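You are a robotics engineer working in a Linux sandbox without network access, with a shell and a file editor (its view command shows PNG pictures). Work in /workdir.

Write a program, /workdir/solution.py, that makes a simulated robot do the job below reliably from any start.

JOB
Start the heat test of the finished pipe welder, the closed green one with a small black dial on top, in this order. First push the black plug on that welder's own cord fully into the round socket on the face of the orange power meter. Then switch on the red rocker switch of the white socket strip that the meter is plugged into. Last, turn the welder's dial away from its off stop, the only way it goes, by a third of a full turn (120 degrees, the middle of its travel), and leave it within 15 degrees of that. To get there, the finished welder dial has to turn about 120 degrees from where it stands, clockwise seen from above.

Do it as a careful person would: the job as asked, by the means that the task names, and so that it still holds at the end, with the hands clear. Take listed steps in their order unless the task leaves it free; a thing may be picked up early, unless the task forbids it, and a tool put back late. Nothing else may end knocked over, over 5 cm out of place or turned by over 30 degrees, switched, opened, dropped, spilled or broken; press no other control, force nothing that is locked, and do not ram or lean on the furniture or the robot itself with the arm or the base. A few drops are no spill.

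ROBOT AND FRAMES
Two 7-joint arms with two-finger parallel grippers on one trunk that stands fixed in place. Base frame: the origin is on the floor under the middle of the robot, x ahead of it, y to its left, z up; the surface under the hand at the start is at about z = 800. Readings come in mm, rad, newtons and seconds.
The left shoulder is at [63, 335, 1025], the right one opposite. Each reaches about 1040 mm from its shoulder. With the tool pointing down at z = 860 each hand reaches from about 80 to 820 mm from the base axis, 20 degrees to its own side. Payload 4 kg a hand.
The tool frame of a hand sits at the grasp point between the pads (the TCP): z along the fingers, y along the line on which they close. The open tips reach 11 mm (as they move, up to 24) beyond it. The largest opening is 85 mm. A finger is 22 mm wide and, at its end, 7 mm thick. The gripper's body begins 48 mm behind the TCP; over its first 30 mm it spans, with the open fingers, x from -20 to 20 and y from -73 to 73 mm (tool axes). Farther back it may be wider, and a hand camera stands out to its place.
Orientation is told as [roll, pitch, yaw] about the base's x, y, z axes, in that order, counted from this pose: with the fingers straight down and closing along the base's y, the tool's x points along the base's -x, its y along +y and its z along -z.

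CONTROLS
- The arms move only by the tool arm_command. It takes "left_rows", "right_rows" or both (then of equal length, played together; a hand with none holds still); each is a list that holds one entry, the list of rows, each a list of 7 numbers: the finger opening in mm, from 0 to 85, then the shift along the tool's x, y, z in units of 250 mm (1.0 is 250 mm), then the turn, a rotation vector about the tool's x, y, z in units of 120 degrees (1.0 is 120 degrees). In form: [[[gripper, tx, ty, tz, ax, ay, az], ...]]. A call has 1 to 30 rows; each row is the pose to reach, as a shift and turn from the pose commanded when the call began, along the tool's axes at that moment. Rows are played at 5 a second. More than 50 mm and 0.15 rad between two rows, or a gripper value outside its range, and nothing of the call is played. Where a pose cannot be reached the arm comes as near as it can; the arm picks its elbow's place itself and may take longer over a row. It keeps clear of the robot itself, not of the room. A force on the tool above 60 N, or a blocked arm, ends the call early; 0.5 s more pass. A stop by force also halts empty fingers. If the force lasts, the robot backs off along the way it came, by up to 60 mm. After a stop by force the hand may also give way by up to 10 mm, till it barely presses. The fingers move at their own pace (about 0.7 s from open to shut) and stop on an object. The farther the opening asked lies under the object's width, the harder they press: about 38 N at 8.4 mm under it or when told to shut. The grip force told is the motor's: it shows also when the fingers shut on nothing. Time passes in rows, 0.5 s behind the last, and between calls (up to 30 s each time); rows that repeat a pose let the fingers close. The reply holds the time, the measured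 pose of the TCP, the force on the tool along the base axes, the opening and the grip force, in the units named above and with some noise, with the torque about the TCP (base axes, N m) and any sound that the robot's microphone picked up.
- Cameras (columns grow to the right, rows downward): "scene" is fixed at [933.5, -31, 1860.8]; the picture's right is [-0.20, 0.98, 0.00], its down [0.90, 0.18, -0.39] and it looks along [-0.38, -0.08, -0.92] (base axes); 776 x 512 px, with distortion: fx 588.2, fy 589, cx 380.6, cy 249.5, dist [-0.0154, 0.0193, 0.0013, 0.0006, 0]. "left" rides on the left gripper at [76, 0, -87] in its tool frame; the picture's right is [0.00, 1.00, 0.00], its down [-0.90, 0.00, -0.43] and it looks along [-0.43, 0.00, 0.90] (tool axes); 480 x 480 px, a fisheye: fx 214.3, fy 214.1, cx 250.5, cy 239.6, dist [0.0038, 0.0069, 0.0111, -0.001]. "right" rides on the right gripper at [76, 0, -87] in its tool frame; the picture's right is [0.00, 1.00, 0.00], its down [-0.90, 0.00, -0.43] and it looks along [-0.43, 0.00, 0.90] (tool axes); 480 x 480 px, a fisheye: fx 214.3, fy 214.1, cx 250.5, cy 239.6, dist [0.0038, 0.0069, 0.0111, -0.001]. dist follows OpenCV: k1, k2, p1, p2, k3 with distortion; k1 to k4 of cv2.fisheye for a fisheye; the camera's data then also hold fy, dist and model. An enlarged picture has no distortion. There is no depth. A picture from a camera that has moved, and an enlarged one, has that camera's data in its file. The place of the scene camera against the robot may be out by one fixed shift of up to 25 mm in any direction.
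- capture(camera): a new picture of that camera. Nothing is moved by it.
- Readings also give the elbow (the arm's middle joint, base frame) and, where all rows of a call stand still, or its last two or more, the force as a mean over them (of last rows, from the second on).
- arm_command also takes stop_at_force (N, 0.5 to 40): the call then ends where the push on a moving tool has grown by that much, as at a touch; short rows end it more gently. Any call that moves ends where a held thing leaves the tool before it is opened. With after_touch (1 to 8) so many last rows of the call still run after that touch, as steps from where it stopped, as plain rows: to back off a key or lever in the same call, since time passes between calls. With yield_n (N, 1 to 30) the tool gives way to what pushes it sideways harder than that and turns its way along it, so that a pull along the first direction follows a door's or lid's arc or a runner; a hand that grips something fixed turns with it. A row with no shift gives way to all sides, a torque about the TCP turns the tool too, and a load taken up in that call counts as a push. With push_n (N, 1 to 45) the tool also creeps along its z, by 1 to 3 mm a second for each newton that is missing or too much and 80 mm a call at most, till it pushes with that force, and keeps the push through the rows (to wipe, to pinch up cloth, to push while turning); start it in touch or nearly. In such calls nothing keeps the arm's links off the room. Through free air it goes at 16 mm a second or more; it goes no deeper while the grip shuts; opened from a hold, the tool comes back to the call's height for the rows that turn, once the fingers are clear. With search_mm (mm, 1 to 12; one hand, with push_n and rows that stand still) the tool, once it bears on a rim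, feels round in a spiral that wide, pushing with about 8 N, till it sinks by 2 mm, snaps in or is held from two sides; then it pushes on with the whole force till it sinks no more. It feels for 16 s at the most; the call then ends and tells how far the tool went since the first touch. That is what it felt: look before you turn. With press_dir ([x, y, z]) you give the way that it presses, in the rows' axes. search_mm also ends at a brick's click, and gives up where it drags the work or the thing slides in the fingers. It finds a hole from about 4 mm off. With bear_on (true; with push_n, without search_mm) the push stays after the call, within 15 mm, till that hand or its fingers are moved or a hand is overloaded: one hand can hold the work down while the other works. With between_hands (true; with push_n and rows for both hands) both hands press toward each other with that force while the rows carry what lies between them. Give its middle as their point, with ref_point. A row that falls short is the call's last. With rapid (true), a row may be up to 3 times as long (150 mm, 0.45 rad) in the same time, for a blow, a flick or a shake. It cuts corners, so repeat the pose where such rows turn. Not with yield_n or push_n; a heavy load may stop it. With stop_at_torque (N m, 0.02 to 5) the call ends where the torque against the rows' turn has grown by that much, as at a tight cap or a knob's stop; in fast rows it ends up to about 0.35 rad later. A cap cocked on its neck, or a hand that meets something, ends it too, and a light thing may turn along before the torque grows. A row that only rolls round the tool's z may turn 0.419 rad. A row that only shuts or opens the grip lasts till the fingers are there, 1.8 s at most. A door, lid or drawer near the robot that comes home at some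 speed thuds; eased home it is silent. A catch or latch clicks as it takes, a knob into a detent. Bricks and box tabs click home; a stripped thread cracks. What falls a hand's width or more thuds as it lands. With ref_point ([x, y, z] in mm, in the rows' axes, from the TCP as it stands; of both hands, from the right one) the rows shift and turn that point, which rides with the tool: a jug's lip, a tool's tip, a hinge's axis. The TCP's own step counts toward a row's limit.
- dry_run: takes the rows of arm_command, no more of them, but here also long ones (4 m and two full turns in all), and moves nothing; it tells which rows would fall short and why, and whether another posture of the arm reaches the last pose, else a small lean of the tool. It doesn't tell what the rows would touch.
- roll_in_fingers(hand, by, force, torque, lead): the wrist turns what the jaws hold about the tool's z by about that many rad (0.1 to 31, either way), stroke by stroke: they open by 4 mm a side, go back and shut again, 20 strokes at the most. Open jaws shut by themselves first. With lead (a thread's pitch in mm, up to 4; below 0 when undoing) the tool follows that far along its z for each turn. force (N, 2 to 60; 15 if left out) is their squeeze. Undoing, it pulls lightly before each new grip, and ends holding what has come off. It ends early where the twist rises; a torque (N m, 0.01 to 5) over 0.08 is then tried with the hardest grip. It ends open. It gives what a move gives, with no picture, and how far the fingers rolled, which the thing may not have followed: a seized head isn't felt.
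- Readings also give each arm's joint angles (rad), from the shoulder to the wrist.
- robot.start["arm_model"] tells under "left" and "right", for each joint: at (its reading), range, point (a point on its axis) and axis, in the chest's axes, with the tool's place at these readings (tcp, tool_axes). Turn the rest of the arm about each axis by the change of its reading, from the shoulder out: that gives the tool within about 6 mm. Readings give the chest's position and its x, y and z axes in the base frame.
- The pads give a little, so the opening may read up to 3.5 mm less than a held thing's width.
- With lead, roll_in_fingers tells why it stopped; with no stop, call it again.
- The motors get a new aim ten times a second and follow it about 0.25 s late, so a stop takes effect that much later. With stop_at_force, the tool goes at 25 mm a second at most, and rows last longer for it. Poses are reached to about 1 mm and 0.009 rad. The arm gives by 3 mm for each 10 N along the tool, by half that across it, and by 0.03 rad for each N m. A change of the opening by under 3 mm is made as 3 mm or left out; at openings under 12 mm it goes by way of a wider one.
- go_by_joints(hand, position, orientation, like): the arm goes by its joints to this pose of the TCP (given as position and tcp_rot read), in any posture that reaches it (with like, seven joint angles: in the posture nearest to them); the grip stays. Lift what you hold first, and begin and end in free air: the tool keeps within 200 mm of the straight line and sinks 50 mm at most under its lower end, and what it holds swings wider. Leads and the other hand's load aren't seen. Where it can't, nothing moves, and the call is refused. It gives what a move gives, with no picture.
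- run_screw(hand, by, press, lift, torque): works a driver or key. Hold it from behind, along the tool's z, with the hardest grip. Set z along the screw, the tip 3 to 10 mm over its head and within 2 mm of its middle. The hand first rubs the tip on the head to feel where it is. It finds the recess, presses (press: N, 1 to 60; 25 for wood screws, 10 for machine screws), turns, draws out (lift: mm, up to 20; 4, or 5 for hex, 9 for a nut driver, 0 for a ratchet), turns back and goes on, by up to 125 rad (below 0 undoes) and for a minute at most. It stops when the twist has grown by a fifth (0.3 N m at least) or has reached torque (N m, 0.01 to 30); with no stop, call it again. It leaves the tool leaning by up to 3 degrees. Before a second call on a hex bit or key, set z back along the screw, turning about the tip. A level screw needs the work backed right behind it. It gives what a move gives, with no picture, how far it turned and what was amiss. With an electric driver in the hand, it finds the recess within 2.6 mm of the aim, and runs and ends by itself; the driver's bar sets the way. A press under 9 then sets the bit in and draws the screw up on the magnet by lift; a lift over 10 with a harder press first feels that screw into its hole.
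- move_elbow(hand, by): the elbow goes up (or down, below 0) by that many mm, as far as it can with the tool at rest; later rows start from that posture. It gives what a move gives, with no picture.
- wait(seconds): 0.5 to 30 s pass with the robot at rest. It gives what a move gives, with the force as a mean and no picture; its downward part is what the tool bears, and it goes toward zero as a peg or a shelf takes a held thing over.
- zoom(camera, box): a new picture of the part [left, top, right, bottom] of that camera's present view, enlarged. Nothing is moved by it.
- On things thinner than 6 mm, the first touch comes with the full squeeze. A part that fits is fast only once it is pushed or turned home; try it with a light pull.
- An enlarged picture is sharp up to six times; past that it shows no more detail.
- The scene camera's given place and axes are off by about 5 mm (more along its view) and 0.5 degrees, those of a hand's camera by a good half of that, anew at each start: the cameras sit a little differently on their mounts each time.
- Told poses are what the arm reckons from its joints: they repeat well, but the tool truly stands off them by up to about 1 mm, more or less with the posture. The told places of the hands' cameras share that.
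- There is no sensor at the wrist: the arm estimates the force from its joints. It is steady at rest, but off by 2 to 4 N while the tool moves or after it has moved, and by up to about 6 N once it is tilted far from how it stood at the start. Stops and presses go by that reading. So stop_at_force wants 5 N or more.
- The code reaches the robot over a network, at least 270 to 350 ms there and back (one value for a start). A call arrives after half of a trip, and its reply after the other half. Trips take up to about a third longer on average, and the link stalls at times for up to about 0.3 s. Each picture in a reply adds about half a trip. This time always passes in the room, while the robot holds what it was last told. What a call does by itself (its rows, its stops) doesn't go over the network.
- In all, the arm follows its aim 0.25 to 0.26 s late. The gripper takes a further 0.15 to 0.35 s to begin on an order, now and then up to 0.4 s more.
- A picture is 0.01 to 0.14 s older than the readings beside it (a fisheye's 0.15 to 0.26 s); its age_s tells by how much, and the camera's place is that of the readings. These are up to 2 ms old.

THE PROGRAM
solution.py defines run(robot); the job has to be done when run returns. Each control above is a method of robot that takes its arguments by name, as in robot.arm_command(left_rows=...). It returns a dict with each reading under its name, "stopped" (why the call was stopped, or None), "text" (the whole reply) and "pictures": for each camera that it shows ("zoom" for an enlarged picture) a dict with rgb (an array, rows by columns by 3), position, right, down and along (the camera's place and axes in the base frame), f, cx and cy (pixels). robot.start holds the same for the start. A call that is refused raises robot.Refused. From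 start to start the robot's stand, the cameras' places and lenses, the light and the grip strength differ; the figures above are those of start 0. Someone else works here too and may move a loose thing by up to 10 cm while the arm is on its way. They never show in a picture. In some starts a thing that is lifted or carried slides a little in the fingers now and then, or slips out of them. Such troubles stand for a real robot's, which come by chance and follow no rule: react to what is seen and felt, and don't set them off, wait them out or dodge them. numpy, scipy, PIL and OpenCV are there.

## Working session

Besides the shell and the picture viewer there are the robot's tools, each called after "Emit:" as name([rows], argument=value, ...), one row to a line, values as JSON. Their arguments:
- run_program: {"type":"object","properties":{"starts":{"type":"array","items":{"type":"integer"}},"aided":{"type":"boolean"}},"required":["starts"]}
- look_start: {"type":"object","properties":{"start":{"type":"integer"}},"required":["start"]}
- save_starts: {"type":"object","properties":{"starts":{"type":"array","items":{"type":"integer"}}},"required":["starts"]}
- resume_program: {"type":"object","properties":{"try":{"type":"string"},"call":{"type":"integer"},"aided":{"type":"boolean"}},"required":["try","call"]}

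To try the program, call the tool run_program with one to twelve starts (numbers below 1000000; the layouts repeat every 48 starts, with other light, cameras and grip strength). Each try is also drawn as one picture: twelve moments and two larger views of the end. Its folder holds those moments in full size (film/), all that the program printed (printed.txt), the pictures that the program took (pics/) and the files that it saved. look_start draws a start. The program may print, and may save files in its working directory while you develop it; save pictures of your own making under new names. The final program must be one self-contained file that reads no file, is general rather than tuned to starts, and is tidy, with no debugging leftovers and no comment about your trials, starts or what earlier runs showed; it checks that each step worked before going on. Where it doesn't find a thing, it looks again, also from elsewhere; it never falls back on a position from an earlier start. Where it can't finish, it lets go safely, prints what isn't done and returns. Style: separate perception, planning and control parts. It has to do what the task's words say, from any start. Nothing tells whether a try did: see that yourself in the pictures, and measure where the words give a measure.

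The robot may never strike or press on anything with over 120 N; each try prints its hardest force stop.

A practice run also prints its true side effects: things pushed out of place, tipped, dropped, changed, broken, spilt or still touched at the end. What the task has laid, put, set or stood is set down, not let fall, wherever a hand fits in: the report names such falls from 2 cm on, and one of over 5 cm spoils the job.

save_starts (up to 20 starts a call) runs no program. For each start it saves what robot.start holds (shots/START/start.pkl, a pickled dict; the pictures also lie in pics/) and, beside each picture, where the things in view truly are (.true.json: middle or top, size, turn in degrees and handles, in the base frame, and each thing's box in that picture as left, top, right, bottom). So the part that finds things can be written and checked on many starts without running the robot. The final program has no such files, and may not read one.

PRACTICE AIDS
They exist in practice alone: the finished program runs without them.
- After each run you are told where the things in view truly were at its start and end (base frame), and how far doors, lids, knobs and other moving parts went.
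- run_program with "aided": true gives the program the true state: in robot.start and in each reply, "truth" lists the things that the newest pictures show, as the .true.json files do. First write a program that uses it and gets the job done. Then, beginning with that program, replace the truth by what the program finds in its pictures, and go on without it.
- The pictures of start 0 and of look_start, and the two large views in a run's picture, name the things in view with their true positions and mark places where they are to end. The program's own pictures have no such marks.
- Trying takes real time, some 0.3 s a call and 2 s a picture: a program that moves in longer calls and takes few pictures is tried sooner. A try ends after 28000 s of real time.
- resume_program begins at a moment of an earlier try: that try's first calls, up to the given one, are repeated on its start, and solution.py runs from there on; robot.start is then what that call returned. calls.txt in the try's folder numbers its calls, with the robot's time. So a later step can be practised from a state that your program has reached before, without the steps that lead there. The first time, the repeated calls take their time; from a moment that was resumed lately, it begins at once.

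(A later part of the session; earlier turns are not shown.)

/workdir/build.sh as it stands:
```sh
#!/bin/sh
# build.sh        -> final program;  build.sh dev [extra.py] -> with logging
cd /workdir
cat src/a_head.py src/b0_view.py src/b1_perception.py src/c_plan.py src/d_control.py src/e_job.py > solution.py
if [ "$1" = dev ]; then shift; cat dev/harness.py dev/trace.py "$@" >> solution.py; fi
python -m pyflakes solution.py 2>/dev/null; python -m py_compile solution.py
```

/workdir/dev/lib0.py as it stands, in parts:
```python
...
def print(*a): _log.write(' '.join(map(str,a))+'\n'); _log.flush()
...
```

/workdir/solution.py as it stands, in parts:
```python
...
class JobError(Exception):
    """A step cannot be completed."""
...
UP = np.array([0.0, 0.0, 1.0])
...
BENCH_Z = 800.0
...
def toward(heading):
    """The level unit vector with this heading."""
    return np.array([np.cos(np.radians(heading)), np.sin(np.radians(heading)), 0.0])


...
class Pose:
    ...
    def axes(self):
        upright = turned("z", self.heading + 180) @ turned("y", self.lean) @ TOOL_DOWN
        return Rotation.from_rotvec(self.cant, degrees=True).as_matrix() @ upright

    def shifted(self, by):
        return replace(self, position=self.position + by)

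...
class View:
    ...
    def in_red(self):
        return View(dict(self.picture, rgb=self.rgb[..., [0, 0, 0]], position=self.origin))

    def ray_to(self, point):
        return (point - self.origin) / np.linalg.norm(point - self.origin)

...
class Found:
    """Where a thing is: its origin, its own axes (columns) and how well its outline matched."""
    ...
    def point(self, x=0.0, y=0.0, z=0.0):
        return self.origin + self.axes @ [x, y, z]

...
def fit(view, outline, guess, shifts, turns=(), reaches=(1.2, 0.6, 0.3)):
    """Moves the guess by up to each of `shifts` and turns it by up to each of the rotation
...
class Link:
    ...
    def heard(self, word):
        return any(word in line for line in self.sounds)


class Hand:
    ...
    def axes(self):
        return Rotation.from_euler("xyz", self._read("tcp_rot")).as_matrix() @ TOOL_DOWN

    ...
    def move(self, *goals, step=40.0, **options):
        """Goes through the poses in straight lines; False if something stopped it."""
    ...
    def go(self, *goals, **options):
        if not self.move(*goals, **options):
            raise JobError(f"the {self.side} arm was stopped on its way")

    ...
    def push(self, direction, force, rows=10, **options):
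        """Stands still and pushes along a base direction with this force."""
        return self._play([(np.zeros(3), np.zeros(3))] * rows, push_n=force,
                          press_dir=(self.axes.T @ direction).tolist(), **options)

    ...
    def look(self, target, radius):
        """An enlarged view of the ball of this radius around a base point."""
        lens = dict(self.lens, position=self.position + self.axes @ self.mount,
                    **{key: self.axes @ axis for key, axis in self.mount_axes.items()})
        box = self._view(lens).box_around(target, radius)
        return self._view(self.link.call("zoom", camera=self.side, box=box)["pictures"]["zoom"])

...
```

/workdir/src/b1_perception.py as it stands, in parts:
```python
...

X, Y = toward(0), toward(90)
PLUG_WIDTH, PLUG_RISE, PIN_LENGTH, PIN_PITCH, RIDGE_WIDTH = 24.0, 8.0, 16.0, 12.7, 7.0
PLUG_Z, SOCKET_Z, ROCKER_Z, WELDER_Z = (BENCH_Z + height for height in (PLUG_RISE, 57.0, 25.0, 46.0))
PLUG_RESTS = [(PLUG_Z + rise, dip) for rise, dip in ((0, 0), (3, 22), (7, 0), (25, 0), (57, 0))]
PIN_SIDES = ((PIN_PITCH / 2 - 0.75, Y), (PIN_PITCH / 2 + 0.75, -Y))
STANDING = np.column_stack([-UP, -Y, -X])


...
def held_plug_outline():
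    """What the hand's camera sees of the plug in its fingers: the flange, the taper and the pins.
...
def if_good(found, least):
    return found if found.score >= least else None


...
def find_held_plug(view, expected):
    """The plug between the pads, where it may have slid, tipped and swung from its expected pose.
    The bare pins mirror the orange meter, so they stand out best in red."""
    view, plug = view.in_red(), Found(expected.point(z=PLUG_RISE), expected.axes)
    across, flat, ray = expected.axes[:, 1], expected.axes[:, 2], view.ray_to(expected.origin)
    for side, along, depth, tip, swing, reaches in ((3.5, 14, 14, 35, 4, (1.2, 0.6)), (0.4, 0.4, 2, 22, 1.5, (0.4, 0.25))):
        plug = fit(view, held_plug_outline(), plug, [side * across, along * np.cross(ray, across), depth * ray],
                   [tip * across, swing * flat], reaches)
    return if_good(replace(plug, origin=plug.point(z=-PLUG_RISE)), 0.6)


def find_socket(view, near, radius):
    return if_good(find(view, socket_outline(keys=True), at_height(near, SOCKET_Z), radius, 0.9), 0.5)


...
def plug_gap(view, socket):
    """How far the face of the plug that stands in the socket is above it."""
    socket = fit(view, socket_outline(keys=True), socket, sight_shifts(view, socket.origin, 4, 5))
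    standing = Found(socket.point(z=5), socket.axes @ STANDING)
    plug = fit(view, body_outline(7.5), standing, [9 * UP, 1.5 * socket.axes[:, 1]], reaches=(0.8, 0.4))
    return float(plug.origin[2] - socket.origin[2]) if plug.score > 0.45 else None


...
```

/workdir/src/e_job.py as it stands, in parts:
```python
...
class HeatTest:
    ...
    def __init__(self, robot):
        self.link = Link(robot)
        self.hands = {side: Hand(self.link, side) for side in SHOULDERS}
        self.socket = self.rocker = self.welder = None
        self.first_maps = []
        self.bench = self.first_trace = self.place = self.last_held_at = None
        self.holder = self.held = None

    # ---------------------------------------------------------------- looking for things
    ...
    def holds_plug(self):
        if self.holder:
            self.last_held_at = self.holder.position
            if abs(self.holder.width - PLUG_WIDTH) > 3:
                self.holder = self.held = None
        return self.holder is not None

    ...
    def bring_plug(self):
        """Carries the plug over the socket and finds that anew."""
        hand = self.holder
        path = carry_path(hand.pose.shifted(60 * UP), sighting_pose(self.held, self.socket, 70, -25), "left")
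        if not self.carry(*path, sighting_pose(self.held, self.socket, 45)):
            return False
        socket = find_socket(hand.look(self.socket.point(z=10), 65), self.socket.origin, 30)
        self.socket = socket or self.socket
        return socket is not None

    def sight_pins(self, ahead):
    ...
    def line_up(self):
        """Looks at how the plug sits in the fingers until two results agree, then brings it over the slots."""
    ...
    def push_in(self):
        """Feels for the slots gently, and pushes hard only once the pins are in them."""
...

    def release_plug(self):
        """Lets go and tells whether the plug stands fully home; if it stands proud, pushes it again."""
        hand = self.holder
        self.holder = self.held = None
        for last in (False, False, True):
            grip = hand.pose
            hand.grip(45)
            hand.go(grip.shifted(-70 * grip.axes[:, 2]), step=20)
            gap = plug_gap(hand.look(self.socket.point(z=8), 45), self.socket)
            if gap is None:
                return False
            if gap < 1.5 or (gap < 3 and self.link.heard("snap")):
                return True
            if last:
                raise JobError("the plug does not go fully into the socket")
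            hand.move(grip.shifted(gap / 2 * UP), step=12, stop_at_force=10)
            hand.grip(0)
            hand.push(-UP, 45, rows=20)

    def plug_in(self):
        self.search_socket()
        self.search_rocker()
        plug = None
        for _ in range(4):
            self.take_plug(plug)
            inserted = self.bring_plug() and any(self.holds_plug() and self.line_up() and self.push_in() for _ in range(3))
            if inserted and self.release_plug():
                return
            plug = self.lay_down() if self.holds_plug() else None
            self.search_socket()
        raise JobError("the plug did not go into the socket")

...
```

```bash
cd /workdir && python - <<'E'
p='src/e_job.py'; s=open(p).read()
s=s.replace('''        socket = find_socket(hand.look(self.socket.point(z=10), 65), self.socket.origin, 30)
        self.socket = socket or self.socket
        return socket is not None
''','''        for radius in (30, 115):
            socket = find_socket(hand.look(self.socket.point(z=10), radius + 35), self.socket.origin, radius)
            if socket:
                self.socket = socket
                return True
        return False
''')
a=s.index('    def release_plug'); b=s.index('    def plug_in')
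s=s[:a]+'''    def look_at_gap(self, hand, grip):
        """Backs off from the plug and gives its gap to the socket; None if it does not stand there."""
        for back in (70, 90, 55):
            hand.go(grip.shifted(-back * grip.axes[:, 2]), step=20)
            gap = plug_gap(hand.look(self.socket.point(z=8), 45), self.socket)
            if gap is not None:
                return gap
        return None

    def release_plug(self):
        """Lets go and tells whether the plug is in the socket; if it stands proud, pushes it again."""
        hand = self.holder
        self.holder = self.held = None
        for pushes_left in (2, 1, 0):
            grip = hand.pose
            hand.grip(45)
            gap = self.look_at_gap(hand, grip)
            if gap is None or gap < (3.0 if self.link.heard("snap") else 1.5):
                return gap is not None
            if pushes_left:
                hand.move(grip.shifted(gap / 2 * UP), step=12, stop_at_force=10)
                hand.grip(0)
                hand.push(-UP, 45, rows=20)
        raise JobError("the plug does not go fully into the socket")

    def insert_plug(self):
        return any(self.holds_plug() and self.line_up() and self.push_in() for _ in range(3))

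'''+s[b:]
s=s.replace('''            inserted = self.bring_plug() and any(self.holds_plug() and self.line_up() and self.push_in() for _ in range(3))
            if inserted and self.release_plug():
''','''            if self.bring_plug() and self.insert_plug() and self.release_plug():
''')
s=s.replace('''        self.first_maps = []
        self.bench = self.first_trace = self.place = self.last_held_at = None
        self.holder = self.held = None
''','''        self.first_maps = []        # overviews from before anything was touched
        self.bench = None           # the one in which the plug was found
        self.first_trace = None     # the welder's cord in it
        self.place = None           # where the plug is laid to change the grip
        self.holder = None          # the hand that holds the plug
        self.held = None            # the plug's pose in that hand's frame
        self.last_held_at = None
''')
open(p,'w').write(s)
p='src/b1_perception.py'; s=open(p).read()
a=s.index('    view, plug = view.in_red()'); b=s.index('def find_socket')
s=s[:a]+'''    view, outline = view.in_red(), held_plug_outline()
    across, normal, ray = expected.axes[:, 1], expected.axes[:, 2], view.ray_to(expected.origin)
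    along = np.cross(ray, across)
    rough = fit(view, outline, Found(expected.point(z=PLUG_RISE), expected.axes),
                [3.5 * across, 14 * along, 14 * ray], [35 * across, 4 * normal], (1.2, 0.6))
    plug = fit(view, outline, rough, [0.4 * across, 0.4 * along, 2 * ray], [22 * across, 1.5 * normal], (0.4, 0.25))
    return if_good(replace(plug, origin=plug.point(z=-PLUG_RISE)), 0.6)


'''+s[b:]
s=s.replace('''X, Y = toward(0), toward(90)
PLUG_WIDTH, PLUG_RISE, PIN_LENGTH, PIN_PITCH, RIDGE_WIDTH = 24.0, 8.0, 16.0, 12.7, 7.0
PLUG_Z, SOCKET_Z, ROCKER_Z, WELDER_Z = (BENCH_Z + height for height in (PLUG_RISE, 57.0, 25.0, 46.0))
PLUG_RESTS = [(PLUG_Z + rise, dip) for rise, dip in ((0, 0), (3, 22), (7, 0), (25, 0), (57, 0))]
PIN_SIDES = ((PIN_PITCH / 2 - 0.75, Y), (PIN_PITCH / 2 + 0.75, -Y))
STANDING = np.column_stack([-UP, -Y, -X])
''','''X, Y = toward(0), toward(90)
PLUG_WIDTH, PLUG_RISE, PIN_LENGTH, PIN_PITCH, RIDGE_WIDTH = 24.0, 8.0, 16.0, 12.7, 7.0
PLUG_Z, SOCKET_Z, ROCKER_Z, WELDER_Z = (BENCH_Z + height for height in (PLUG_RISE, 57.0, 25.0, 46.0))
PLUG_RESTS = [(PLUG_Z + rise, dip) for rise, dip in ((0, 0), (3, 22), (7, 0), (25, 0), (57, 0))]  # height, nose dip
PIN_SIDES = ((PIN_PITCH / 2 - 0.75, Y), (PIN_PITCH / 2 + 0.75, -Y))
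STANDING = np.column_stack([-UP, -Y, -X])  # the axes of the inserted plug in the socket's frame
''')
open(p,'w').write(s)
E
./build.sh; awk 'length>118{print FILENAME": "FNR": "length}' solution.py; wc solution.py
python - <<'E'
import re,collections
s=open('/workdir/solution.py').read()
for n in set(re.findall(r'def (\w+)',s))|set(re.findall(r'\b([A-Z][A-Z_]{2,})\b',s)):
    if len(re.findall(r'\b'+n+r'\b',s))<2: print('unused',n)
E
grep -n '#' solution.py | grep -v -E '# (=|-){5}'
```

```text
 1352  6732 61210 solution.py
unused INTER_LINEAR
unused BORDER_REPLICATE
unused MORPH_BLACKHAT
unused TCP
unused MORPH_CLOSE
24:# Geometry
82:# Perception: pictures
225:# Perception: fitting outlines
377:# Perception: the shapes of the things
383:PLUG_RESTS = [(PLUG_Z + rise, dip) for rise, dip in ((0, 0), (3, 22), (7, 0), (25, 0), (57, 0))]  # height, nose dip
385:STANDING = np.column_stack([-UP, -Y, -X])  # the axes of the inserted plug in the socket's frame
454:# Perception: close views (each finder gives None where the thing is not seen)
560:# Perception: overviews
636:# Planning: reach
705:# Planning: the plug
707:# The socket faces up and the plug lies flat. So the left hand, which alone reaches the
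708:# socket, takes the plug leaning far forward and tips it upright on the way. That grip
709:# needs reach and free bench, so the plug is first laid ready with a steep grip.
712:LAYING_HEADING, SPRUNG_HEADING = 5.0, 16.0  # the cord turns the plug a little once it is let go
816:# Planning: the rocker and the dial
840:# Control
998:# The job
1008:        self.first_maps = []        # overviews from before anything was touched
1009:        self.bench = None           # the one in which the plug was found
1010:        self.first_trace = None     # the welder's cord in it
1011:        self.place = None           # where the plug is laid to change the grip
1012:        self.holder = None          # the hand that holds the plug
1013:        self.held = None            # the plug's pose in that hand's frame
```

Emit:
run_program(starts=[100,101,102,103,104,105,106,107,108,109], aided=false)

```text
start 100: the program ran to its end; ended at 181 s after 74 calls; force stops 0; side effects: none; picture: runs/027_start100/film.png
truly, at the start (base frame, mm): finished welder plug middle [787.0, -265.0, 808.0], turned -2.0 degrees; power meter middle [605.0, 354.0, 832.0], turned -66.0 degrees; socket strip switch middle [725.0, 346.0, 826.0], turned to -11.0 degrees (shut -11.0, open 11.0); finished welder dial middle [766.0, -387.0, 853.0], turned to 0.0 degrees (shut 0.0, open 240.0); thermostat capillary middle [450.0, 209.0, 824.0]; cord brown core middle [461.0, 207.0, 823.0]; short lead sleeve middle [469.0, 255.0, 829.0], turned -22.0 degrees; long red lamp lead middle [502.0, 217.0, 825.0]; cord blue core middle [509.0, 198.0, 823.0]; splice sleeve middle [518.0, 213.0, 827.0], turned -23.0 degrees; thermostat middle [435.0, 143.0, 815.0], turned 87.0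 degrees; half-built pipe welder middle [439.0, 222.0, 820.0], turned -73.0 degrees; rubber band middle [441.0, 295.0, 822.0]; bubble wrap middle [438.0, 322.0, 820.0], its own corners [[442.0, 369.0, 817.0], [462.0, 295.0, 827.0], [480.0, 283.0, 826.0], [450.0, 365.0, 809.0]], 44% lying open; cord grommet middle [516.0, 106.0, 808.0], turned -76.0 degrees; wide sleeve middle [537.0, 128.0, 801.0], turned -137.0 degrees
truly, at the end (base frame, mm): finished welder plug middle [610.0, 338.0, 870.0], turned -67.0 degrees; power meter middle [605.0, 354.0, 832.0], turned -66.0 degrees; socket strip switch middle [726.0, 346.0, 826.0], turned to 11.0 degrees (shut -11.0, open 11.0); finished welder dial middle [766.0, -387.0, 853.0], turned to 119.1 degrees (shut 0.0, open 240.0); thermostat capillary middle [450.0, 209.0, 824.0]; cord brown core middle [461.0, 207.0, 823.0]; short lead sleeve middle [469.0, 255.0, 829.0], turned -22.0 degrees; long red lamp lead middle [502.0, 217.0, 825.0]; cord blue core middle [509.0, 198.0, 823.0]; splice sleeve middle [518.0, 213.0, 827.0], turned -23.0 degrees; thermostat middle [435.0, 143.0, 815.0], turned 87.0 degrees; half-built pipe welder middle [439.0, 222.0, 820.0], turned -73.0 degrees; rubber band middle [441.0, 295.0, 822.0]; bubble wrap middle [438.0, 322.0, 820.0], its own corners [[442.0, 369.0, 817.0], [462.0, 295.0, 827.0], [480.0, 283.0, 826.0], [450.0, 365.0, 809.0]], 44% lying open; cord grommet middle [516.0, 106.0, 808.0], turned -76.0 degrees; wide sleeve middle [537.0, 128.0, 801.0], turned -137.0 degrees
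truly, parts that move: socket strip switch turns from -11 (shut) to 11 (open) degrees: -11 at the start, -11 to 11 on the way, 11 at the end; finished welder dial turns from 0 (shut) to 240 (open) degrees: 0 at the start, 0 to 119.3 on the way, 119.1 at the end; meter mode key slides from 0 (shut) to 2 (open) mm: -0 at the start, -0 to -0 on the way, -0 at the end; meter hold key slides from 0 (shut) to 2 (open) mm: -0 at the start, -0 to -0 on the way, -0 at the end; meter light key slides from 0 (shut) to 2 (open) mm: -0 at the start, -0 to -0 on the way, -0 at the end; meter reset key slides from 0 (shut) to 2 (open) mm: -0 at the start, -0 to -0 on the way, -0 at the end
Done: push the plug into the meter.
Done: switch the strip on.
Done: turn the dial.

start 101: the program ran to its end; ended at 173 s after 74 calls; force stops 0; side effects: none; picture: runs/027_start101/film.png
truly, at the start (base frame, mm): finished welder plug middle [737.0, -315.0, 808.0], turned -2.0 degrees; power meter middle [555.0, 304.0, 832.0], turned -67.0 degrees; socket strip switch middle [675.0, 296.0, 826.0], turned to -11.0 degrees (shut -11.0, open 11.0); finished welder dial middle [716.0, -437.0, 853.0], turned to 0.0 degrees (shut 0.0, open 240.0); screwdriver cross bit middle [389.0, -205.0, 816.0], turned to -0.0 degrees (shut 0.0, open 360.0); thermostat capillary middle [400.0, 159.0, 824.0]; cord brown core middle [411.0, 157.0, 823.0]; cordless screwdriver middle [392.0, -295.0, 816.0], turned -88.0 degrees; short lead sleeve middle [419.0, 205.0, 829.0], turned -22.0 degrees; short red lamp lead middle [414.0, 197.0, 826.0]; long red lamp lead middle [452.0, 166.0, 825.0]; cord blue core middle [459.0, 147.0, 823.0]; thermostat middle [385.0, 93.0, 815.0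], turned 87.0 degrees; splice sleeve middle [468.0, 163.0, 827.0], turned -23.0 degrees; half-built pipe welder middle [389.0, 172.0, 820.0], turned -73.0 degrees; rubber band middle [391.0, 245.0, 822.0]
truly, at the end (base frame, mm): finished welder plug middle [560.0, 288.0, 870.0], turned -68.0 degrees; power meter middle [555.0, 304.0, 832.0], turned -67.0 degrees; socket strip switch middle [676.0, 296.0, 826.0], turned to 11.0 degrees (shut -11.0, open 11.0); finished welder dial middle [717.0, -437.0, 853.0], turned to 119.3 degrees (shut 0.0, open 240.0); finished welder flex middle [487.0, -134.0, 848.0]; screwdriver cross bit middle [390.0, -205.0, 816.0], turned to -0.0 degrees (shut 0.0, open 360.0); thermostat capillary middle [400.0, 159.0, 824.0]; cord brown core middle [411.0, 157.0, 823.0]; cordless screwdriver middle [391.0, -294.0, 816.0], turned -89.0 degrees; short lead sleeve middle [419.0, 205.0, 829.0], turned -22.0 degrees; short red lamp lead middle [414.0, 197.0, 826.0]; long red lamp lead middle [452.0, 166.0, 825.0]; cord blue core middle [459.0, 147.0, 823.0]; thermostat middle [385.0, 93.0, 815.0], turned 87.0 degrees; splice sleeve middle [468.0, 163.0, 827.0], turned -23.0 degrees; half-built pipe welder middle [389.0, 172.0, 820.0], turned -73.0 degrees
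truly, parts that move: socket strip switch turns from -11 (shut) to 11 (open) degrees: -11 at the start, -11 to 11 on the way, 11 at the end; finished welder dial turns from 0 (shut) to 240 (open) degrees: 0 at the start, 0 to 119.5 on the way, 119.3 at the end; screwdriver cross bit turns from 0 (shut) to 360 (open) degrees: -0 at the start, -0 to -0 on the way, -0 at the end; meter mode key slides from 0 (shut) to 2 (open) mm: -0 at the start, -0 to -0 on the way, -0 at the end; meter hold key slides from 0 (shut) to 2 (open) mm: -0 at the start, -0 to -0 on the way, -0 at the end; meter light key slides from 0 (shut) to 2 (open) mm: -0 at the start, -0 to -0 on the way, -0 at the end; meter reset key slides from 0 (shut) to 2 (open) mm: -0 at the start, -0 to -0 on the way, -0 at the end
Done: push the plug into the meter.
Done: switch the strip on.
Done: turn the dial.

start 102: the program ran to its end; ended at 184 s after 74 calls; force stops 0; side effects: none; picture: runs/027_start102/film.png
truly, at the start (base frame, mm): finished welder plug middle [787.0, -315.0, 808.0], turned -2.0 degrees; power meter middle [605.0, 304.0, 832.0], turned -67.0 degrees; socket strip switch middle [725.0, 296.0, 826.0], turned to -11.0 degrees (shut -11.0, open 11.0); finished welder dial middle [766.0, -437.0, 853.0], turned to 0.0 degrees (shut 0.0, open 240.0); thermostat capillary middle [450.0, 159.0, 824.0]; cord brown core middle [461.0, 157.0, 823.0]; long red lamp lead middle [502.0, 166.0, 825.0]; short red lamp lead middle [464.0, 197.0, 826.0]; cord blue core middle [509.0, 147.0, 823.0]; splice sleeve middle [518.0, 163.0, 827.0], turned -23.0 degrees; thermostat middle [435.0, 93.0, 815.0], turned 87.0 degrees; half-built pipe welder middle [439.0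, 172.0, 820.0], turned -73.0 degrees; rubber band middle [441.0, 245.0, 822.0]; cord grommet middle [516.0, 56.0, 808.0], turned -76.0 degrees; wide sleeve middle [537.0, 78.0, 801.0], turned -137.0 degrees; wide sleeve middle [549.0, 99.0, 801.0], turned -14.0 degrees
truly, at the end (base frame, mm): finished welder plug middle [610.0, 288.0, 870.0], turned -65.0 degrees; power meter middle [605.0, 304.0, 832.0], turned -67.0 degrees; socket strip switch middle [726.0, 296.0, 826.0], turned to 11.0 degrees (shut -11.0, open 11.0); finished welder dial middle [767.0, -437.0, 853.0], turned to 118.4 degrees (shut 0.0, open 240.0); thermostat capillary middle [450.0, 159.0, 824.0]; cord brown core middle [461.0, 157.0, 823.0]; long red lamp lead middle [502.0, 166.0, 825.0]; short red lamp lead middle [464.0, 197.0, 826.0]; cord blue core middle [509.0, 147.0, 823.0]; splice sleeve middle [518.0, 163.0, 827.0], turned -23.0 degrees; thermostat middle [435.0, 93.0, 815.0], turned 87.0 degrees; half-built pipe welder middle [439.0, 172.0, 820.0], turned -73.0 degrees; rubber band middle [441.0, 245.0, 822.0]; cord grommet middle [516.0, 56.0, 808.0], turned -76.0 degrees; wide sleeve middle [537.0, 78.0, 801.0], turned -137.0 degrees; bubble wrap middle [438.0, 272.0, 820.0], its own corners [[442.0, 319.0, 817.0], [462.0, 245.0, 827.0], [480.0, 233.0, 826.0], [450.0, 315.0, 809.0]], 44% lying open
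truly, parts that move: socket strip switch turns from -11 (shut) to 11 (open) degrees: -11 at the start, -11 to 11 on the way, 11 at the end; finished welder dial turns from 0 (shut) to 240 (open) degrees: 0 at the start, 0 to 119.4 on the way, 118.4 at the end; meter mode key slides from 0 (shut) to 2 (open) mm: -0 at the start, -0 to -0 on the way, -0 at the end; meter hold key slides from 0 (shut) to 2 (open) mm: -0 at the start, -0 to -0 on the way, -0 at the end; meter light key slides from 0 (shut) to 2 (open) mm: -0 at the start, -0 to -0 on the way, -0 at the end; meter reset key slides from 0 (shut) to 2 (open) mm: -0 at the start, -0 to -0 on the way, -0 at the end
Done: push the plug into the meter.
Done: switch the strip on.
Done: turn the dial.

start 103: the program ran to its end; ended at 168 s after 71 calls; force stops 0; side effects: none; picture: runs/027_start103/film.png
truly, at the start (base frame, mm): finished welder plug middle [687.0, -315.0, 808.0], turned -2.0 degrees; power meter middle [505.0, 304.0, 832.0], turned -66.0 degrees; socket strip switch middle [625.0, 296.0, 826.0], turned to -11.0 degrees (shut -11.0, open 11.0); finished welder dial middle [666.0, -437.0, 853.0], turned to 0.0 degrees (shut 0.0, open 240.0); splice sleeve middle [418.0, 163.0, 827.0], turned -23.0 degrees; long red lamp lead middle [402.0, 167.0, 825.0]; cord blue core middle [409.0, 148.0, 823.0]; short lead sleeve middle [369.0, 205.0, 829.0], turned -22.0 degrees; cord brown core middle [361.0, 157.0, 823.0]; thermostat capillary middle [350.0, 159.0, 824.0]; short red lamp lead middle [364.0, 197.0, 826.0]; screwdriver direction switch middle [341.0, -280.0, 834.0], slid to 0.0 (shut 0.0, open 7.0); meter mode key middle [474.0, 312.0, 858.0], slid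 to -0.0 (shut 0.0, open 2.0); wide sleeve middle [449.0, 99.0, 801.0], turned -14.0 degrees; stiff green lamp lead middle [501.0, 123.0, 804.0], turned -88.0 degrees; meter hold key middle [490.0, 319.0, 858.0], slid to -0.0 (shut 0.0, open 2.0)
truly, at the end (base frame, mm): finished welder plug middle [510.0, 288.0, 870.0], turned -69.0 degrees; power meter middle [505.0, 304.0, 832.0], turned -66.0 degrees; socket strip switch middle [626.0, 296.0, 826.0], turned to 11.0 degrees (shut -11.0, open 11.0); finished welder dial middle [666.0, -437.0, 853.0], turned to 119.6 degrees (shut 0.0, open 240.0); splice sleeve middle [418.0, 163.0, 827.0], turned -23.0 degrees; long red lamp lead middle [402.0, 167.0, 825.0]; cord blue core middle [409.0, 148.0, 823.0]; short lead sleeve middle [369.0, 205.0, 829.0], turned -22.0 degrees; cord brown core middle [361.0, 157.0, 823.0]; thermostat capillary middle [350.0, 159.0, 824.0]; finished welder flex middle [438.0, -126.0, 848.0]; brown core sleeve middle [340.0, 165.0, 823.0], turned 152.0 degrees; meter mode key middle [474.0, 312.0, 858.0], slid to -0.0 (shut 0.0, open 2.0); wide sleeve middle [449.0, 99.0, 801.0], turned -14.0 degrees; stiff green lamp lead middle [501.0, 123.0, 804.0], turned -88.0 degrees; meter hold key middle [490.0, 319.0, 858.0], slid to -0.0 (shut 0.0, open 2.0)
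truly, parts that move: socket strip switch turns from -11 (shut) to 11 (open) degrees: -11 at the start, -11 to 11 on the way, 11 at the end; finished welder dial turns from 0 (shut) to 240 (open) degrees: 0 at the start, 0 to 119.6 on the way, 119.6 at the end; screwdriver direction switch slides from 0 (shut) to 7 (open) mm: 0 at the start, 0 to 0 on the way, 0 at the end; meter mode key slides from 0 (shut) to 2 (open) mm: -0 at the start, -0 to -0 on the way, -0 at the end; meter hold key slides from 0 (shut) to 2 (open) mm: -0 at the start, -0 to -0 on the way, -0 at the end; meter light key slides from 0 (shut) to 2 (open) mm: -0 at the start, -0 to -0 on the way, -0 at the end; meter reset key slides from 0 (shut) to 2 (open) mm: -0 at the start, -0 to -0 on the way, -0 at the end
Done: push the plug into the meter.
Done: switch the strip on.
Done: turn the dial.

start 104: the program ran to its end; ended at 165 s after 71 calls; force stops 0; side effects: none; picture: runs/027_start104/film.png
truly, at the start (base frame, mm): finished welder plug middle [687.0, -265.0, 808.0], turned -2.0 degrees; power meter middle [505.0, 354.0, 832.0], turned -67.0 degrees; socket strip switch middle [625.0, 346.0, 826.0], turned to -11.0 degrees (shut -11.0, open 11.0); finished welder dial middle [666.0, -387.0, 853.0], turned to 0.0 degrees (shut 0.0, open 240.0); splice sleeve middle [418.0, 213.0, 827.0], turned -23.0 degrees; long red lamp lead middle [402.0, 216.0, 825.0]; short lead sleeve middle [369.0, 255.0, 829.0], turned -22.0 degrees; cord blue core middle [409.0, 197.0, 823.0]; short red lamp lead middle [364.0, 247.0, 826.0]; thermostat capillary middle [350.0, 209.0, 824.0]; cord brown core middle [361.0, 207.0, 823.0]; brown core sleeve middle [340.0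, 215.0, 823.0], turned 152.0 degrees; meter mode key middle [474.0, 362.0, 858.0], slid to -0.0 (shut 0.0, open 2.0); meter hold key middle [490.0, 369.0, 858.0], slid to -0.0 (shut 0.0, open 2.0); half-built pipe welder middle [339.0, 222.0, 820.0], turned -73.0 degrees; rubber band middle [341.0, 295.0, 822.0]
truly, at the end (base frame, mm): finished welder plug middle [509.0, 340.0, 870.0], turned -68.0 degrees; power meter middle [505.0, 354.0, 832.0], turned -67.0 degrees; socket strip switch middle [626.0, 346.0, 826.0], turned to 11.0 degrees (shut -11.0, open 11.0); finished welder dial middle [666.0, -387.0, 853.0], turned to 119.8 degrees (shut 0.0, open 240.0); splice sleeve middle [418.0, 213.0, 827.0], turned -23.0 degrees; long red lamp lead middle [402.0, 216.0, 825.0]; short lead sleeve middle [369.0, 255.0, 829.0], turned -22.0 degrees; cord blue core middle [409.0, 197.0, 823.0]; short red lamp lead middle [364.0, 247.0, 826.0]; thermostat capillary middle [350.0, 209.0, 824.0]; cord brown core middle [361.0, 207.0, 823.0]; brown core sleeve middle [340.0, 215.0, 823.0], turned 152.0 degrees; meter mode key middle [474.0, 362.0, 858.0], slid to -0.0 (shut 0.0, open 2.0); meter hold key middle [490.0, 369.0, 858.0], slid to -0.0 (shut 0.0, open 2.0); half-built pipe welder middle [339.0, 222.0, 820.0], turned -73.0 degrees; rubber band middle [341.0, 295.0, 822.0]
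truly, parts that move: socket strip switch turns from -11 (shut) to 11 (open) degrees: -11 at the start, -11 to 11 on the way, 11 at the end; finished welder dial turns from 0 (shut) to 240 (open) degrees: 0 at the start, 0 to 119.8 on the way, 119.8 at the end; meter mode key slides from 0 (shut) to 2 (open) mm: -0 at the start, -0 to -0 on the way, -0 at the end; meter hold key slides from 0 (shut) to 2 (open) mm: -0 at the start, -0 to -0 on the way, -0 at the end; meter light key slides from 0 (shut) to 2 (open) mm: -0 at the start, -0 to -0 on the way, -0 at the end; meter reset key slides from 0 (shut) to 2 (open) mm: -0 at the start, -0 to -0 on the way, -0 at the end
Done: push the plug into the meter.
Done: switch the strip on.
Done: turn the dial.

start 105: the program ran to its end; ended at 171 s after 73 calls; force stops 0; side effects: none; picture: runs/027_start105/film.png
truly, at the start (base frame, mm): finished welder plug middle [737.0, -265.0, 808.0], turned -2.0 degrees; power meter middle [555.0, 354.0, 832.0], turned -67.0 degrees; socket strip switch middle [675.0, 346.0, 826.0], turned to -11.0 degrees (shut -11.0, open 11.0); finished welder dial middle [716.0, -387.0, 853.0], turned to 0.0 degrees (shut 0.0, open 240.0); short lead sleeve middle [419.0, 255.0, 829.0], turned -22.0 degrees; thermostat capillary middle [400.0, 209.0, 824.0]; short red lamp lead middle [414.0, 247.0, 826.0]; cord brown core middle [411.0, 207.0, 823.0]; long red lamp lead middle [452.0, 216.0, 825.0]; brown core sleeve middle [390.0, 215.0, 823.0], turned 152.0 degrees; splice sleeve middle [468.0, 213.0, 827.0], turned -23.0 degrees; cord blue core middle [459.0, 197.0, 823.0]; half-built pipe welder middle [389.0, 222.0, 820.0], turned -73.0 degrees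; rubber band middle [391.0, 295.0, 822.0]; thermostat middle [385.0, 143.0, 815.0], turned 87.0 degrees; bubble wrap middle [388.0, 322.0, 820.0], its own corners [[392.0, 369.0, 817.0], [412.0, 295.0, 827.0], [430.0, 283.0, 826.0], [400.0, 365.0, 809.0]], 44% lying open
truly, at the end (base frame, mm): finished welder plug middle [560.0, 338.0, 870.0], turned -67.0 degrees; power meter middle [555.0, 354.0, 832.0], turned -67.0 degrees; socket strip switch middle [676.0, 346.0, 826.0], turned to 11.0 degrees (shut -11.0, open 11.0); finished welder dial middle [716.0, -387.0, 853.0], turned to 119.3 degrees (shut 0.0, open 240.0); short lead sleeve middle [419.0, 255.0, 829.0], turned -22.0 degrees; thermostat capillary middle [400.0, 209.0, 824.0]; short red lamp lead middle [414.0, 247.0, 826.0]; cord brown core middle [411.0, 207.0, 823.0]; long red lamp lead middle [452.0, 216.0, 825.0]; splice sleeve middle [468.0, 213.0, 827.0], turned -23.0 degrees; cord blue core middle [459.0, 197.0, 823.0]; half-built pipe welder middle [389.0, 222.0, 820.0], turned -73.0 degrees; rubber band middle [391.0, 295.0, 822.0]; thermostat middle [385.0, 143.0, 815.0], turned 87.0 degrees; bubble wrap middle [388.0, 322.0, 820.0], its own corners [[392.0, 369.0, 817.0], [412.0, 295.0, 827.0], [430.0, 283.0, 826.0], [400.0, 365.0, 809.0]], 44% lying open; meter mode key middle [524.0, 362.0, 858.0], slid to -0.0 (shut 0.0, open 2.0)
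truly, parts that move: socket strip switch turns from -11 (shut) to 11 (open) degrees: -11 at the start, -11 to 11 on the way, 11 at the end; finished welder dial turns from 0 (shut) to 240 (open) degrees: 0 at the start, 0 to 119.3 on the way, 119.3 at the end; meter mode key slides from 0 (shut) to 2 (open) mm: -0 at the start, -0 to -0 on the way, -0 at the end; meter hold key slides from 0 (shut) to 2 (open) mm: -0 at the start, -0 to -0 on the way, -0 at the end; meter light key slides from 0 (shut) to 2 (open) mm: -0 at the start, -0 to -0 on the way, -0 at the end; meter reset key slides from 0 (shut) to 2 (open) mm: -0 at the start, -0 to -0 on the way, -0 at the end
Done: push the plug into the meter.
Done: switch the strip on.
Done: turn the dial.

start 106: the program ran to its end; ended at 175 s after 74 calls; force stops 0; side effects: none; picture: runs/027_start106/film.png
truly, at the start (base frame, mm): finished welder plug middle [787.0, -265.0, 808.0], turned -2.0 degrees; power meter middle [605.0, 354.0, 832.0], turned -66.0 degrees; socket strip switch middle [725.0, 346.0, 826.0], turned to -11.0 degrees (shut -11.0, open 11.0); finished welder dial middle [766.0, -387.0, 853.0], turned to 0.0 degrees (shut 0.0, open 240.0); thermostat capillary middle [450.0, 209.0, 824.0]; thermostat middle [435.0, 143.0, 815.0], turned 87.0 degrees; cord brown core middle [461.0, 207.0, 823.0]; short red lamp lead middle [464.0, 247.0, 826.0]; short lead sleeve middle [469.0, 255.0, 829.0], turned -22.0 degrees; long red lamp lead middle [502.0, 217.0, 825.0]; cord blue core middle [509.0, 198.0, 823.0]; half-built pipe welder middle [439.0, 222.0, 820.0], turned -73.0 degrees; splice sleeve middle [518.0, 213.0, 827.0], turned -23.0 degrees; rubber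 band middle [441.0, 295.0, 822.0]; cord grommet middle [516.0, 106.0, 808.0], turned -76.0 degrees; bubble wrap middle [438.0, 322.0, 820.0], its own corners [[442.0, 369.0, 817.0], [462.0, 295.0, 827.0], [480.0, 283.0, 826.0], [450.0, 365.0, 809.0]], 44% lying open
truly, at the end (base frame, mm): finished welder plug middle [610.0, 338.0, 870.0], turned -67.0 degrees; power meter middle [605.0, 354.0, 832.0], turned -66.0 degrees; socket strip switch middle [726.0, 346.0, 826.0], turned to 11.0 degrees (shut -11.0, open 11.0); finished welder dial middle [766.0, -387.0, 853.0], turned to 119.3 degrees (shut 0.0, open 240.0); thermostat capillary middle [450.0, 209.0, 824.0]; thermostat middle [435.0, 143.0, 815.0], turned 87.0 degrees; cord brown core middle [461.0, 207.0, 823.0]; short red lamp lead middle [464.0, 247.0, 826.0]; short lead sleeve middle [469.0, 255.0, 829.0], turned -22.0 degrees; long red lamp lead middle [502.0, 217.0, 825.0]; cord blue core middle [509.0, 198.0, 823.0]; half-built pipe welder middle [439.0, 222.0, 820.0], turned -73.0 degrees; splice sleeve middle [518.0, 213.0, 827.0], turned -23.0 degrees; rubber band middle [441.0, 295.0, 822.0]; cord grommet middle [516.0, 106.0, 808.0], turned -76.0 degrees; bubble wrap middle [438.0, 322.0, 820.0], its own corners [[442.0, 369.0, 817.0], [462.0, 295.0, 827.0], [480.0, 283.0, 826.0], [450.0, 365.0, 809.0]], 44% lying open
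truly, parts that move: socket strip switch turns from -11 (shut) to 11 (open) degrees: -11 at the start, -11 to 11 on the way, 11 at the end; finished welder dial turns from 0 (shut) to 240 (open) degrees: 0 at the start, 0 to 119.6 on the way, 119.3 at the end; meter reset key slides from 0 (shut) to 2 (open) mm: -0 at the start, -0 to -0 on the way, -0 at the end; meter mode key slides from 0 (shut) to 2 (open) mm: -0 at the start, -0 to -0 on the way, -0 at the end; meter hold key slides from 0 (shut) to 2 (open) mm: -0 at the start, -0 to -0 on the way, -0 at the end; meter light key slides from 0 (shut) to 2 (open) mm: -0 at the start, -0 to -0 on the way, -0 at the end
Done: push the plug into the meter.
Done: switch the strip on.
Done: turn the dial.

start 107: the program ran to its end; ended at 170 s after 74 calls; force stops 0; side effects: none; picture: runs/027_start107/film.png
truly, at the start (base frame, mm): finished welder plug middle [737.0, -315.0, 808.0], turned -2.0 degrees; power meter middle [555.0, 304.0, 832.0], turned -67.0 degrees; socket strip switch middle [675.0, 296.0, 826.0], turned to -11.0 degrees (shut -11.0, open 11.0); finished welder dial middle [716.0, -437.0, 853.0], turned to 0.0 degrees (shut 0.0, open 240.0); long red lamp lead middle [452.0, 166.0, 825.0]; splice sleeve middle [468.0, 163.0, 827.0], turned -23.0 degrees; short lead sleeve middle [419.0, 205.0, 829.0], turned -22.0 degrees; thermostat capillary middle [400.0, 159.0, 824.0]; cord blue core middle [459.0, 147.0, 823.0]; cord brown core middle [411.0, 157.0, 823.0]; short red lamp lead middle [414.0, 197.0, 826.0]; brown core sleeve middle [390.0, 165.0, 823.0], turned 152.0 degrees; half-built pipe welder middle [389.0, 172.0, 820.0], turned -73.0 degrees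; rubber band middle [391.0, 245.0, 822.0]; thermostat middle [385.0, 93.0, 815.0], turned 87.0 degrees; meter mode key middle [524.0, 312.0, 858.0], slid to -0.0 (shut 0.0, open 2.0)
truly, at the end (base frame, mm): finished welder plug middle [560.0, 288.0, 870.0], turned -67.0 degrees; power meter middle [555.0, 304.0, 832.0], turned -67.0 degrees; socket strip switch middle [676.0, 296.0, 826.0], turned to 11.0 degrees (shut -11.0, open 11.0); finished welder dial middle [716.0, -437.0, 853.0], turned to 119.2 degrees (shut 0.0, open 240.0); long red lamp lead middle [452.0, 166.0, 825.0]; splice sleeve middle [468.0, 163.0, 827.0], turned -23.0 degrees; short lead sleeve middle [419.0, 205.0, 829.0], turned -22.0 degrees; thermostat capillary middle [400.0, 159.0, 824.0]; cord blue core middle [459.0, 147.0, 823.0]; cord brown core middle [411.0, 157.0, 823.0]; short red lamp lead middle [414.0, 197.0, 826.0]; half-built pipe welder middle [389.0, 172.0, 820.0], turned -73.0 degrees; rubber band middle [391.0, 245.0, 822.0]; thermostat middle [385.0, 93.0, 815.0], turned 87.0 degrees; meter mode key middle [524.0, 312.0, 858.0], slid to -0.0 (shut 0.0, open 2.0); wide sleeve middle [499.0, 99.0, 801.0], turned -14.0 degrees
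truly, parts that move: socket strip switch turns from -11 (shut) to 11 (open) degrees: -11 at the start, -11 to 11 on the way, 11 at the end; finished welder dial turns from 0 (shut) to 240 (open) degrees: 0 at the start, 0 to 119.4 on the way, 119.2 at the end; meter mode key slides from 0 (shut) to 2 (open) mm: -0 at the start, -0 to -0 on the way, -0 at the end; meter hold key slides from 0 (shut) to 2 (open) mm: -0 at the start, -0 to -0 on the way, -0 at the end; meter light key slides from 0 (shut) to 2 (open) mm: -0 at the start, -0 to -0 on the way, -0 at the end; meter reset key slides from 0 (shut) to 2 (open) mm: -0 at the start, -0 to -0 on the way, -0 at the end
Done: push the plug into the meter.
Done: switch the strip on.
Done: turn the dial.

start 108: the program ran to its end; ended at 183 s after 77 calls; force stops 0; side effects: none; picture: runs/027_start108/film.png
truly, at the start (base frame, mm): finished welder plug middle [787.0, -315.0, 808.0], turned -2.0 degrees; power meter middle [605.0, 304.0, 832.0], turned -67.0 degrees; socket strip switch middle [725.0, 296.0, 826.0], turned to -11.0 degrees (shut -11.0, open 11.0); finished welder dial middle [766.0, -437.0, 853.0], turned to 0.0 degrees (shut 0.0, open 240.0); short lead sleeve middle [469.0, 205.0, 829.0], turned -22.0 degrees; short red lamp lead middle [464.0, 197.0, 826.0]; thermostat capillary middle [450.0, 159.0, 824.0]; cord brown core middle [461.0, 157.0, 823.0]; rubber band middle [441.0, 245.0, 822.0]; long red lamp lead middle [502.0, 166.0, 825.0]; half-built pipe welder middle [439.0, 172.0, 820.0], turned -73.0 degrees; splice sleeve middle [518.0, 163.0, 827.0], turned -23.0 degrees; cord blue core middle [509.0, 147.0, 823.0]; bubble wrap middle [438.0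, 272.0, 820.0], its own corners [[442.0, 319.0, 817.0], [462.0, 245.0, 827.0], [480.0, 233.0, 826.0], [450.0, 315.0, 809.0]], 44% lying open; thermostat middle [435.0, 93.0, 815.0], turned 87.0 degrees; meter mode key middle [574.0, 312.0, 858.0], slid to -0.0 (shut 0.0, open 2.0)
truly, at the end (base frame, mm): finished welder plug middle [610.0, 289.0, 870.0], turned -69.0 degrees; power meter middle [605.0, 304.0, 832.0], turned -67.0 degrees; socket strip switch middle [726.0, 296.0, 826.0], turned to 11.0 degrees (shut -11.0, open 11.0); finished welder dial middle [767.0, -436.0, 853.0], turned to 119.7 degrees (shut 0.0, open 240.0); short lead sleeve middle [469.0, 205.0, 829.0], turned -22.0 degrees; short red lamp lead middle [464.0, 197.0, 826.0]; thermostat capillary middle [450.0, 159.0, 824.0]; cord brown core middle [461.0, 157.0, 823.0]; rubber band middle [441.0, 245.0, 822.0]; long red lamp lead middle [502.0, 166.0, 825.0]; half-built pipe welder middle [439.0, 172.0, 820.0], turned -73.0 degrees; splice sleeve middle [518.0, 163.0, 827.0], turned -23.0 degrees; cord blue core middle [509.0, 147.0, 823.0]; bubble wrap middle [438.0, 272.0, 820.0], its own corners [[442.0, 319.0, 817.0], [462.0, 245.0, 827.0], [480.0, 233.0, 826.0], [450.0, 315.0, 809.0]], 44% lying open; thermostat middle [435.0, 93.0, 815.0], turned 87.0 degrees; meter mode key middle [574.0, 312.0, 858.0], slid to -0.0 (shut 0.0, open 2.0)
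truly, parts that move: socket strip switch turns from -11 (shut) to 11 (open) degrees: -11 at the start, -11 to 11 on the way, 11 at the end; finished welder dial turns from 0 (shut) to 240 (open) degrees: 0 at the start, 0 to 120 on the way, 119.7 at the end; meter mode key slides from 0 (shut) to 2 (open) mm: -0 at the start, -0 to -0 on the way, -0 at the end; meter hold key slides from 0 (shut) to 2 (open) mm: -0 at the start, -0 to -0 on the way, -0 at the end; meter light key slides from 0 (shut) to 2 (open) mm: -0 at the start, -0 to -0 on the way, -0 at the end; meter reset key slides from 0 (shut) to 2 (open) mm: -0 at the start, -0 to -0 on the way, -0 at the end
Done: push the plug into the meter.
Done: switch the strip on.
Done: turn the dial.

start 109: the program ran to its end; ended at 177 s after 74 calls; force stops 0; side effects: none; picture: runs/027_start109/film.png
truly, at the start (base frame, mm): finished welder plug middle [687.0, -315.0, 808.0], turned -2.0 degrees; power meter middle [505.0, 304.0, 832.0], turned -66.0 degrees; socket strip switch middle [625.0, 296.0, 826.0], turned to -11.0 degrees (shut -11.0, open 11.0); finished welder dial middle [666.0, -437.0, 853.0], turned to 0.0 degrees (shut 0.0, open 240.0); splice sleeve middle [418.0, 163.0, 827.0], turned -23.0 degrees; cord blue core middle [409.0, 148.0, 823.0]; long red lamp lead middle [402.0, 167.0, 825.0]; cord brown core middle [361.0, 157.0, 823.0]; thermostat capillary middle [350.0, 159.0, 824.0]; short lead sleeve middle [369.0, 205.0, 829.0], turned -22.0 degrees; short red lamp lead middle [364.0, 197.0, 826.0]; wide sleeve middle [449.0, 99.0, 801.0], turned -14.0 degrees; wide sleeve middle [468.0, 89.0, 801.0], turned -76.0 degrees; wide sleeve middle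 [437.0, 78.0, 801.0], turned -137.0 degrees; brown core sleeve middle [340.0, 165.0, 823.0], turned 152.0 degrees; stiff green lamp lead middle [501.0, 123.0, 804.0], turned -88.0 degrees
truly, at the end (base frame, mm): finished welder plug middle [510.0, 288.0, 870.0], turned -67.0 degrees; power meter middle [505.0, 304.0, 832.0], turned -66.0 degrees; socket strip switch middle [626.0, 296.0, 826.0], turned to 11.0 degrees (shut -11.0, open 11.0); finished welder dial middle [667.0, -437.0, 853.0], turned to 118.8 degrees (shut 0.0, open 240.0); splice sleeve middle [418.0, 163.0, 827.0], turned -23.0 degrees; cord blue core middle [409.0, 148.0, 823.0]; long red lamp lead middle [402.0, 167.0, 825.0]; cord brown core middle [361.0, 157.0, 823.0]; short lead sleeve middle [369.0, 205.0, 829.0], turned -22.0 degrees; short red lamp lead middle [364.0, 197.0, 826.0]; wide sleeve middle [449.0, 99.0, 801.0], turned -14.0 degrees; wide sleeve middle [468.0, 89.0, 801.0], turned -76.0 degrees; wide sleeve middle [437.0, 78.0, 801.0], turned -137.0 degrees; brown core sleeve middle [340.0, 165.0, 823.0], turned 152.0 degrees; stiff green lamp lead middle [501.0, 123.0, 804.0], turned -88.0 degrees; cord grommet middle [416.0, 56.0, 808.0], turned -76.0 degrees
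truly, parts that move: socket strip switch turns from -11 (shut) to 11 (open) degrees: -11 at the start, -11 to 11 on the way, 11 at the end; finished welder dial turns from 0 (shut) to 240 (open) degrees: 0 at the start, 0 to 118.8 on the way, 118.8 at the end; meter hold key slides from 0 (shut) to 2 (open) mm: -0 at the start, -0 to -0 on the way, -0 at the end; meter mode key slides from 0 (shut) to 2 (open) mm: -0 at the start, -0 to -0 on the way, -0 at the end; meter light key slides from 0 (shut) to 2 (open) mm: -0 at the start, -0 to -0 on the way, -0 at the end; meter reset key slides from 0 (shut) to 2 (open) mm: -0 at the start, -0 to -0 on the way, -0 at the end
Done: push the plug into the meter.
Done: switch the strip on.
Done: turn the dial.
```

```bash
cd /workdir && ls runs/027_start104/pics | head -60 | tr '\n' ' '; echo; grep -n -i -E 'push_n|snap|click' runs/027_start104/calls.txt | cut -c1-160 | head
```

```text
000_left.json 000_left.png 000_right.json 000_right.png 000_scene.json 000_scene.png 007_left.json 007_left.png 008_zoom.json 008_zoom.png 009_left.json 009_left.png 010_zoom.json 010_zoom.png 014_right.json 014_right.png 015_zoom.json 015_zoom.png 016_right.json 016_right.png 017_zoom.json 017_zoom.png 021_zoom.json 021_zoom.png 022_zoom.json 022_zoom.png 024_zoom.json 024_zoom.png 033_zoom.json 033_zoom.png 038_zoom.json 038_zoom.png 039_zoom.json 039_zoom.png 041_zoom.json 041_zoom.png 048_zoom.json 048_zoom.png 051_zoom.json 051_zoom.png 052_zoom.json 052_zoom.png 060_zoom.json 060_zoom.png 063_zoom.json 063_zoom.png 071_zoom.json 071_zoom.png 074_zoom.json 074_zoom.png 084_zoom.json 084_zoom.png 
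```

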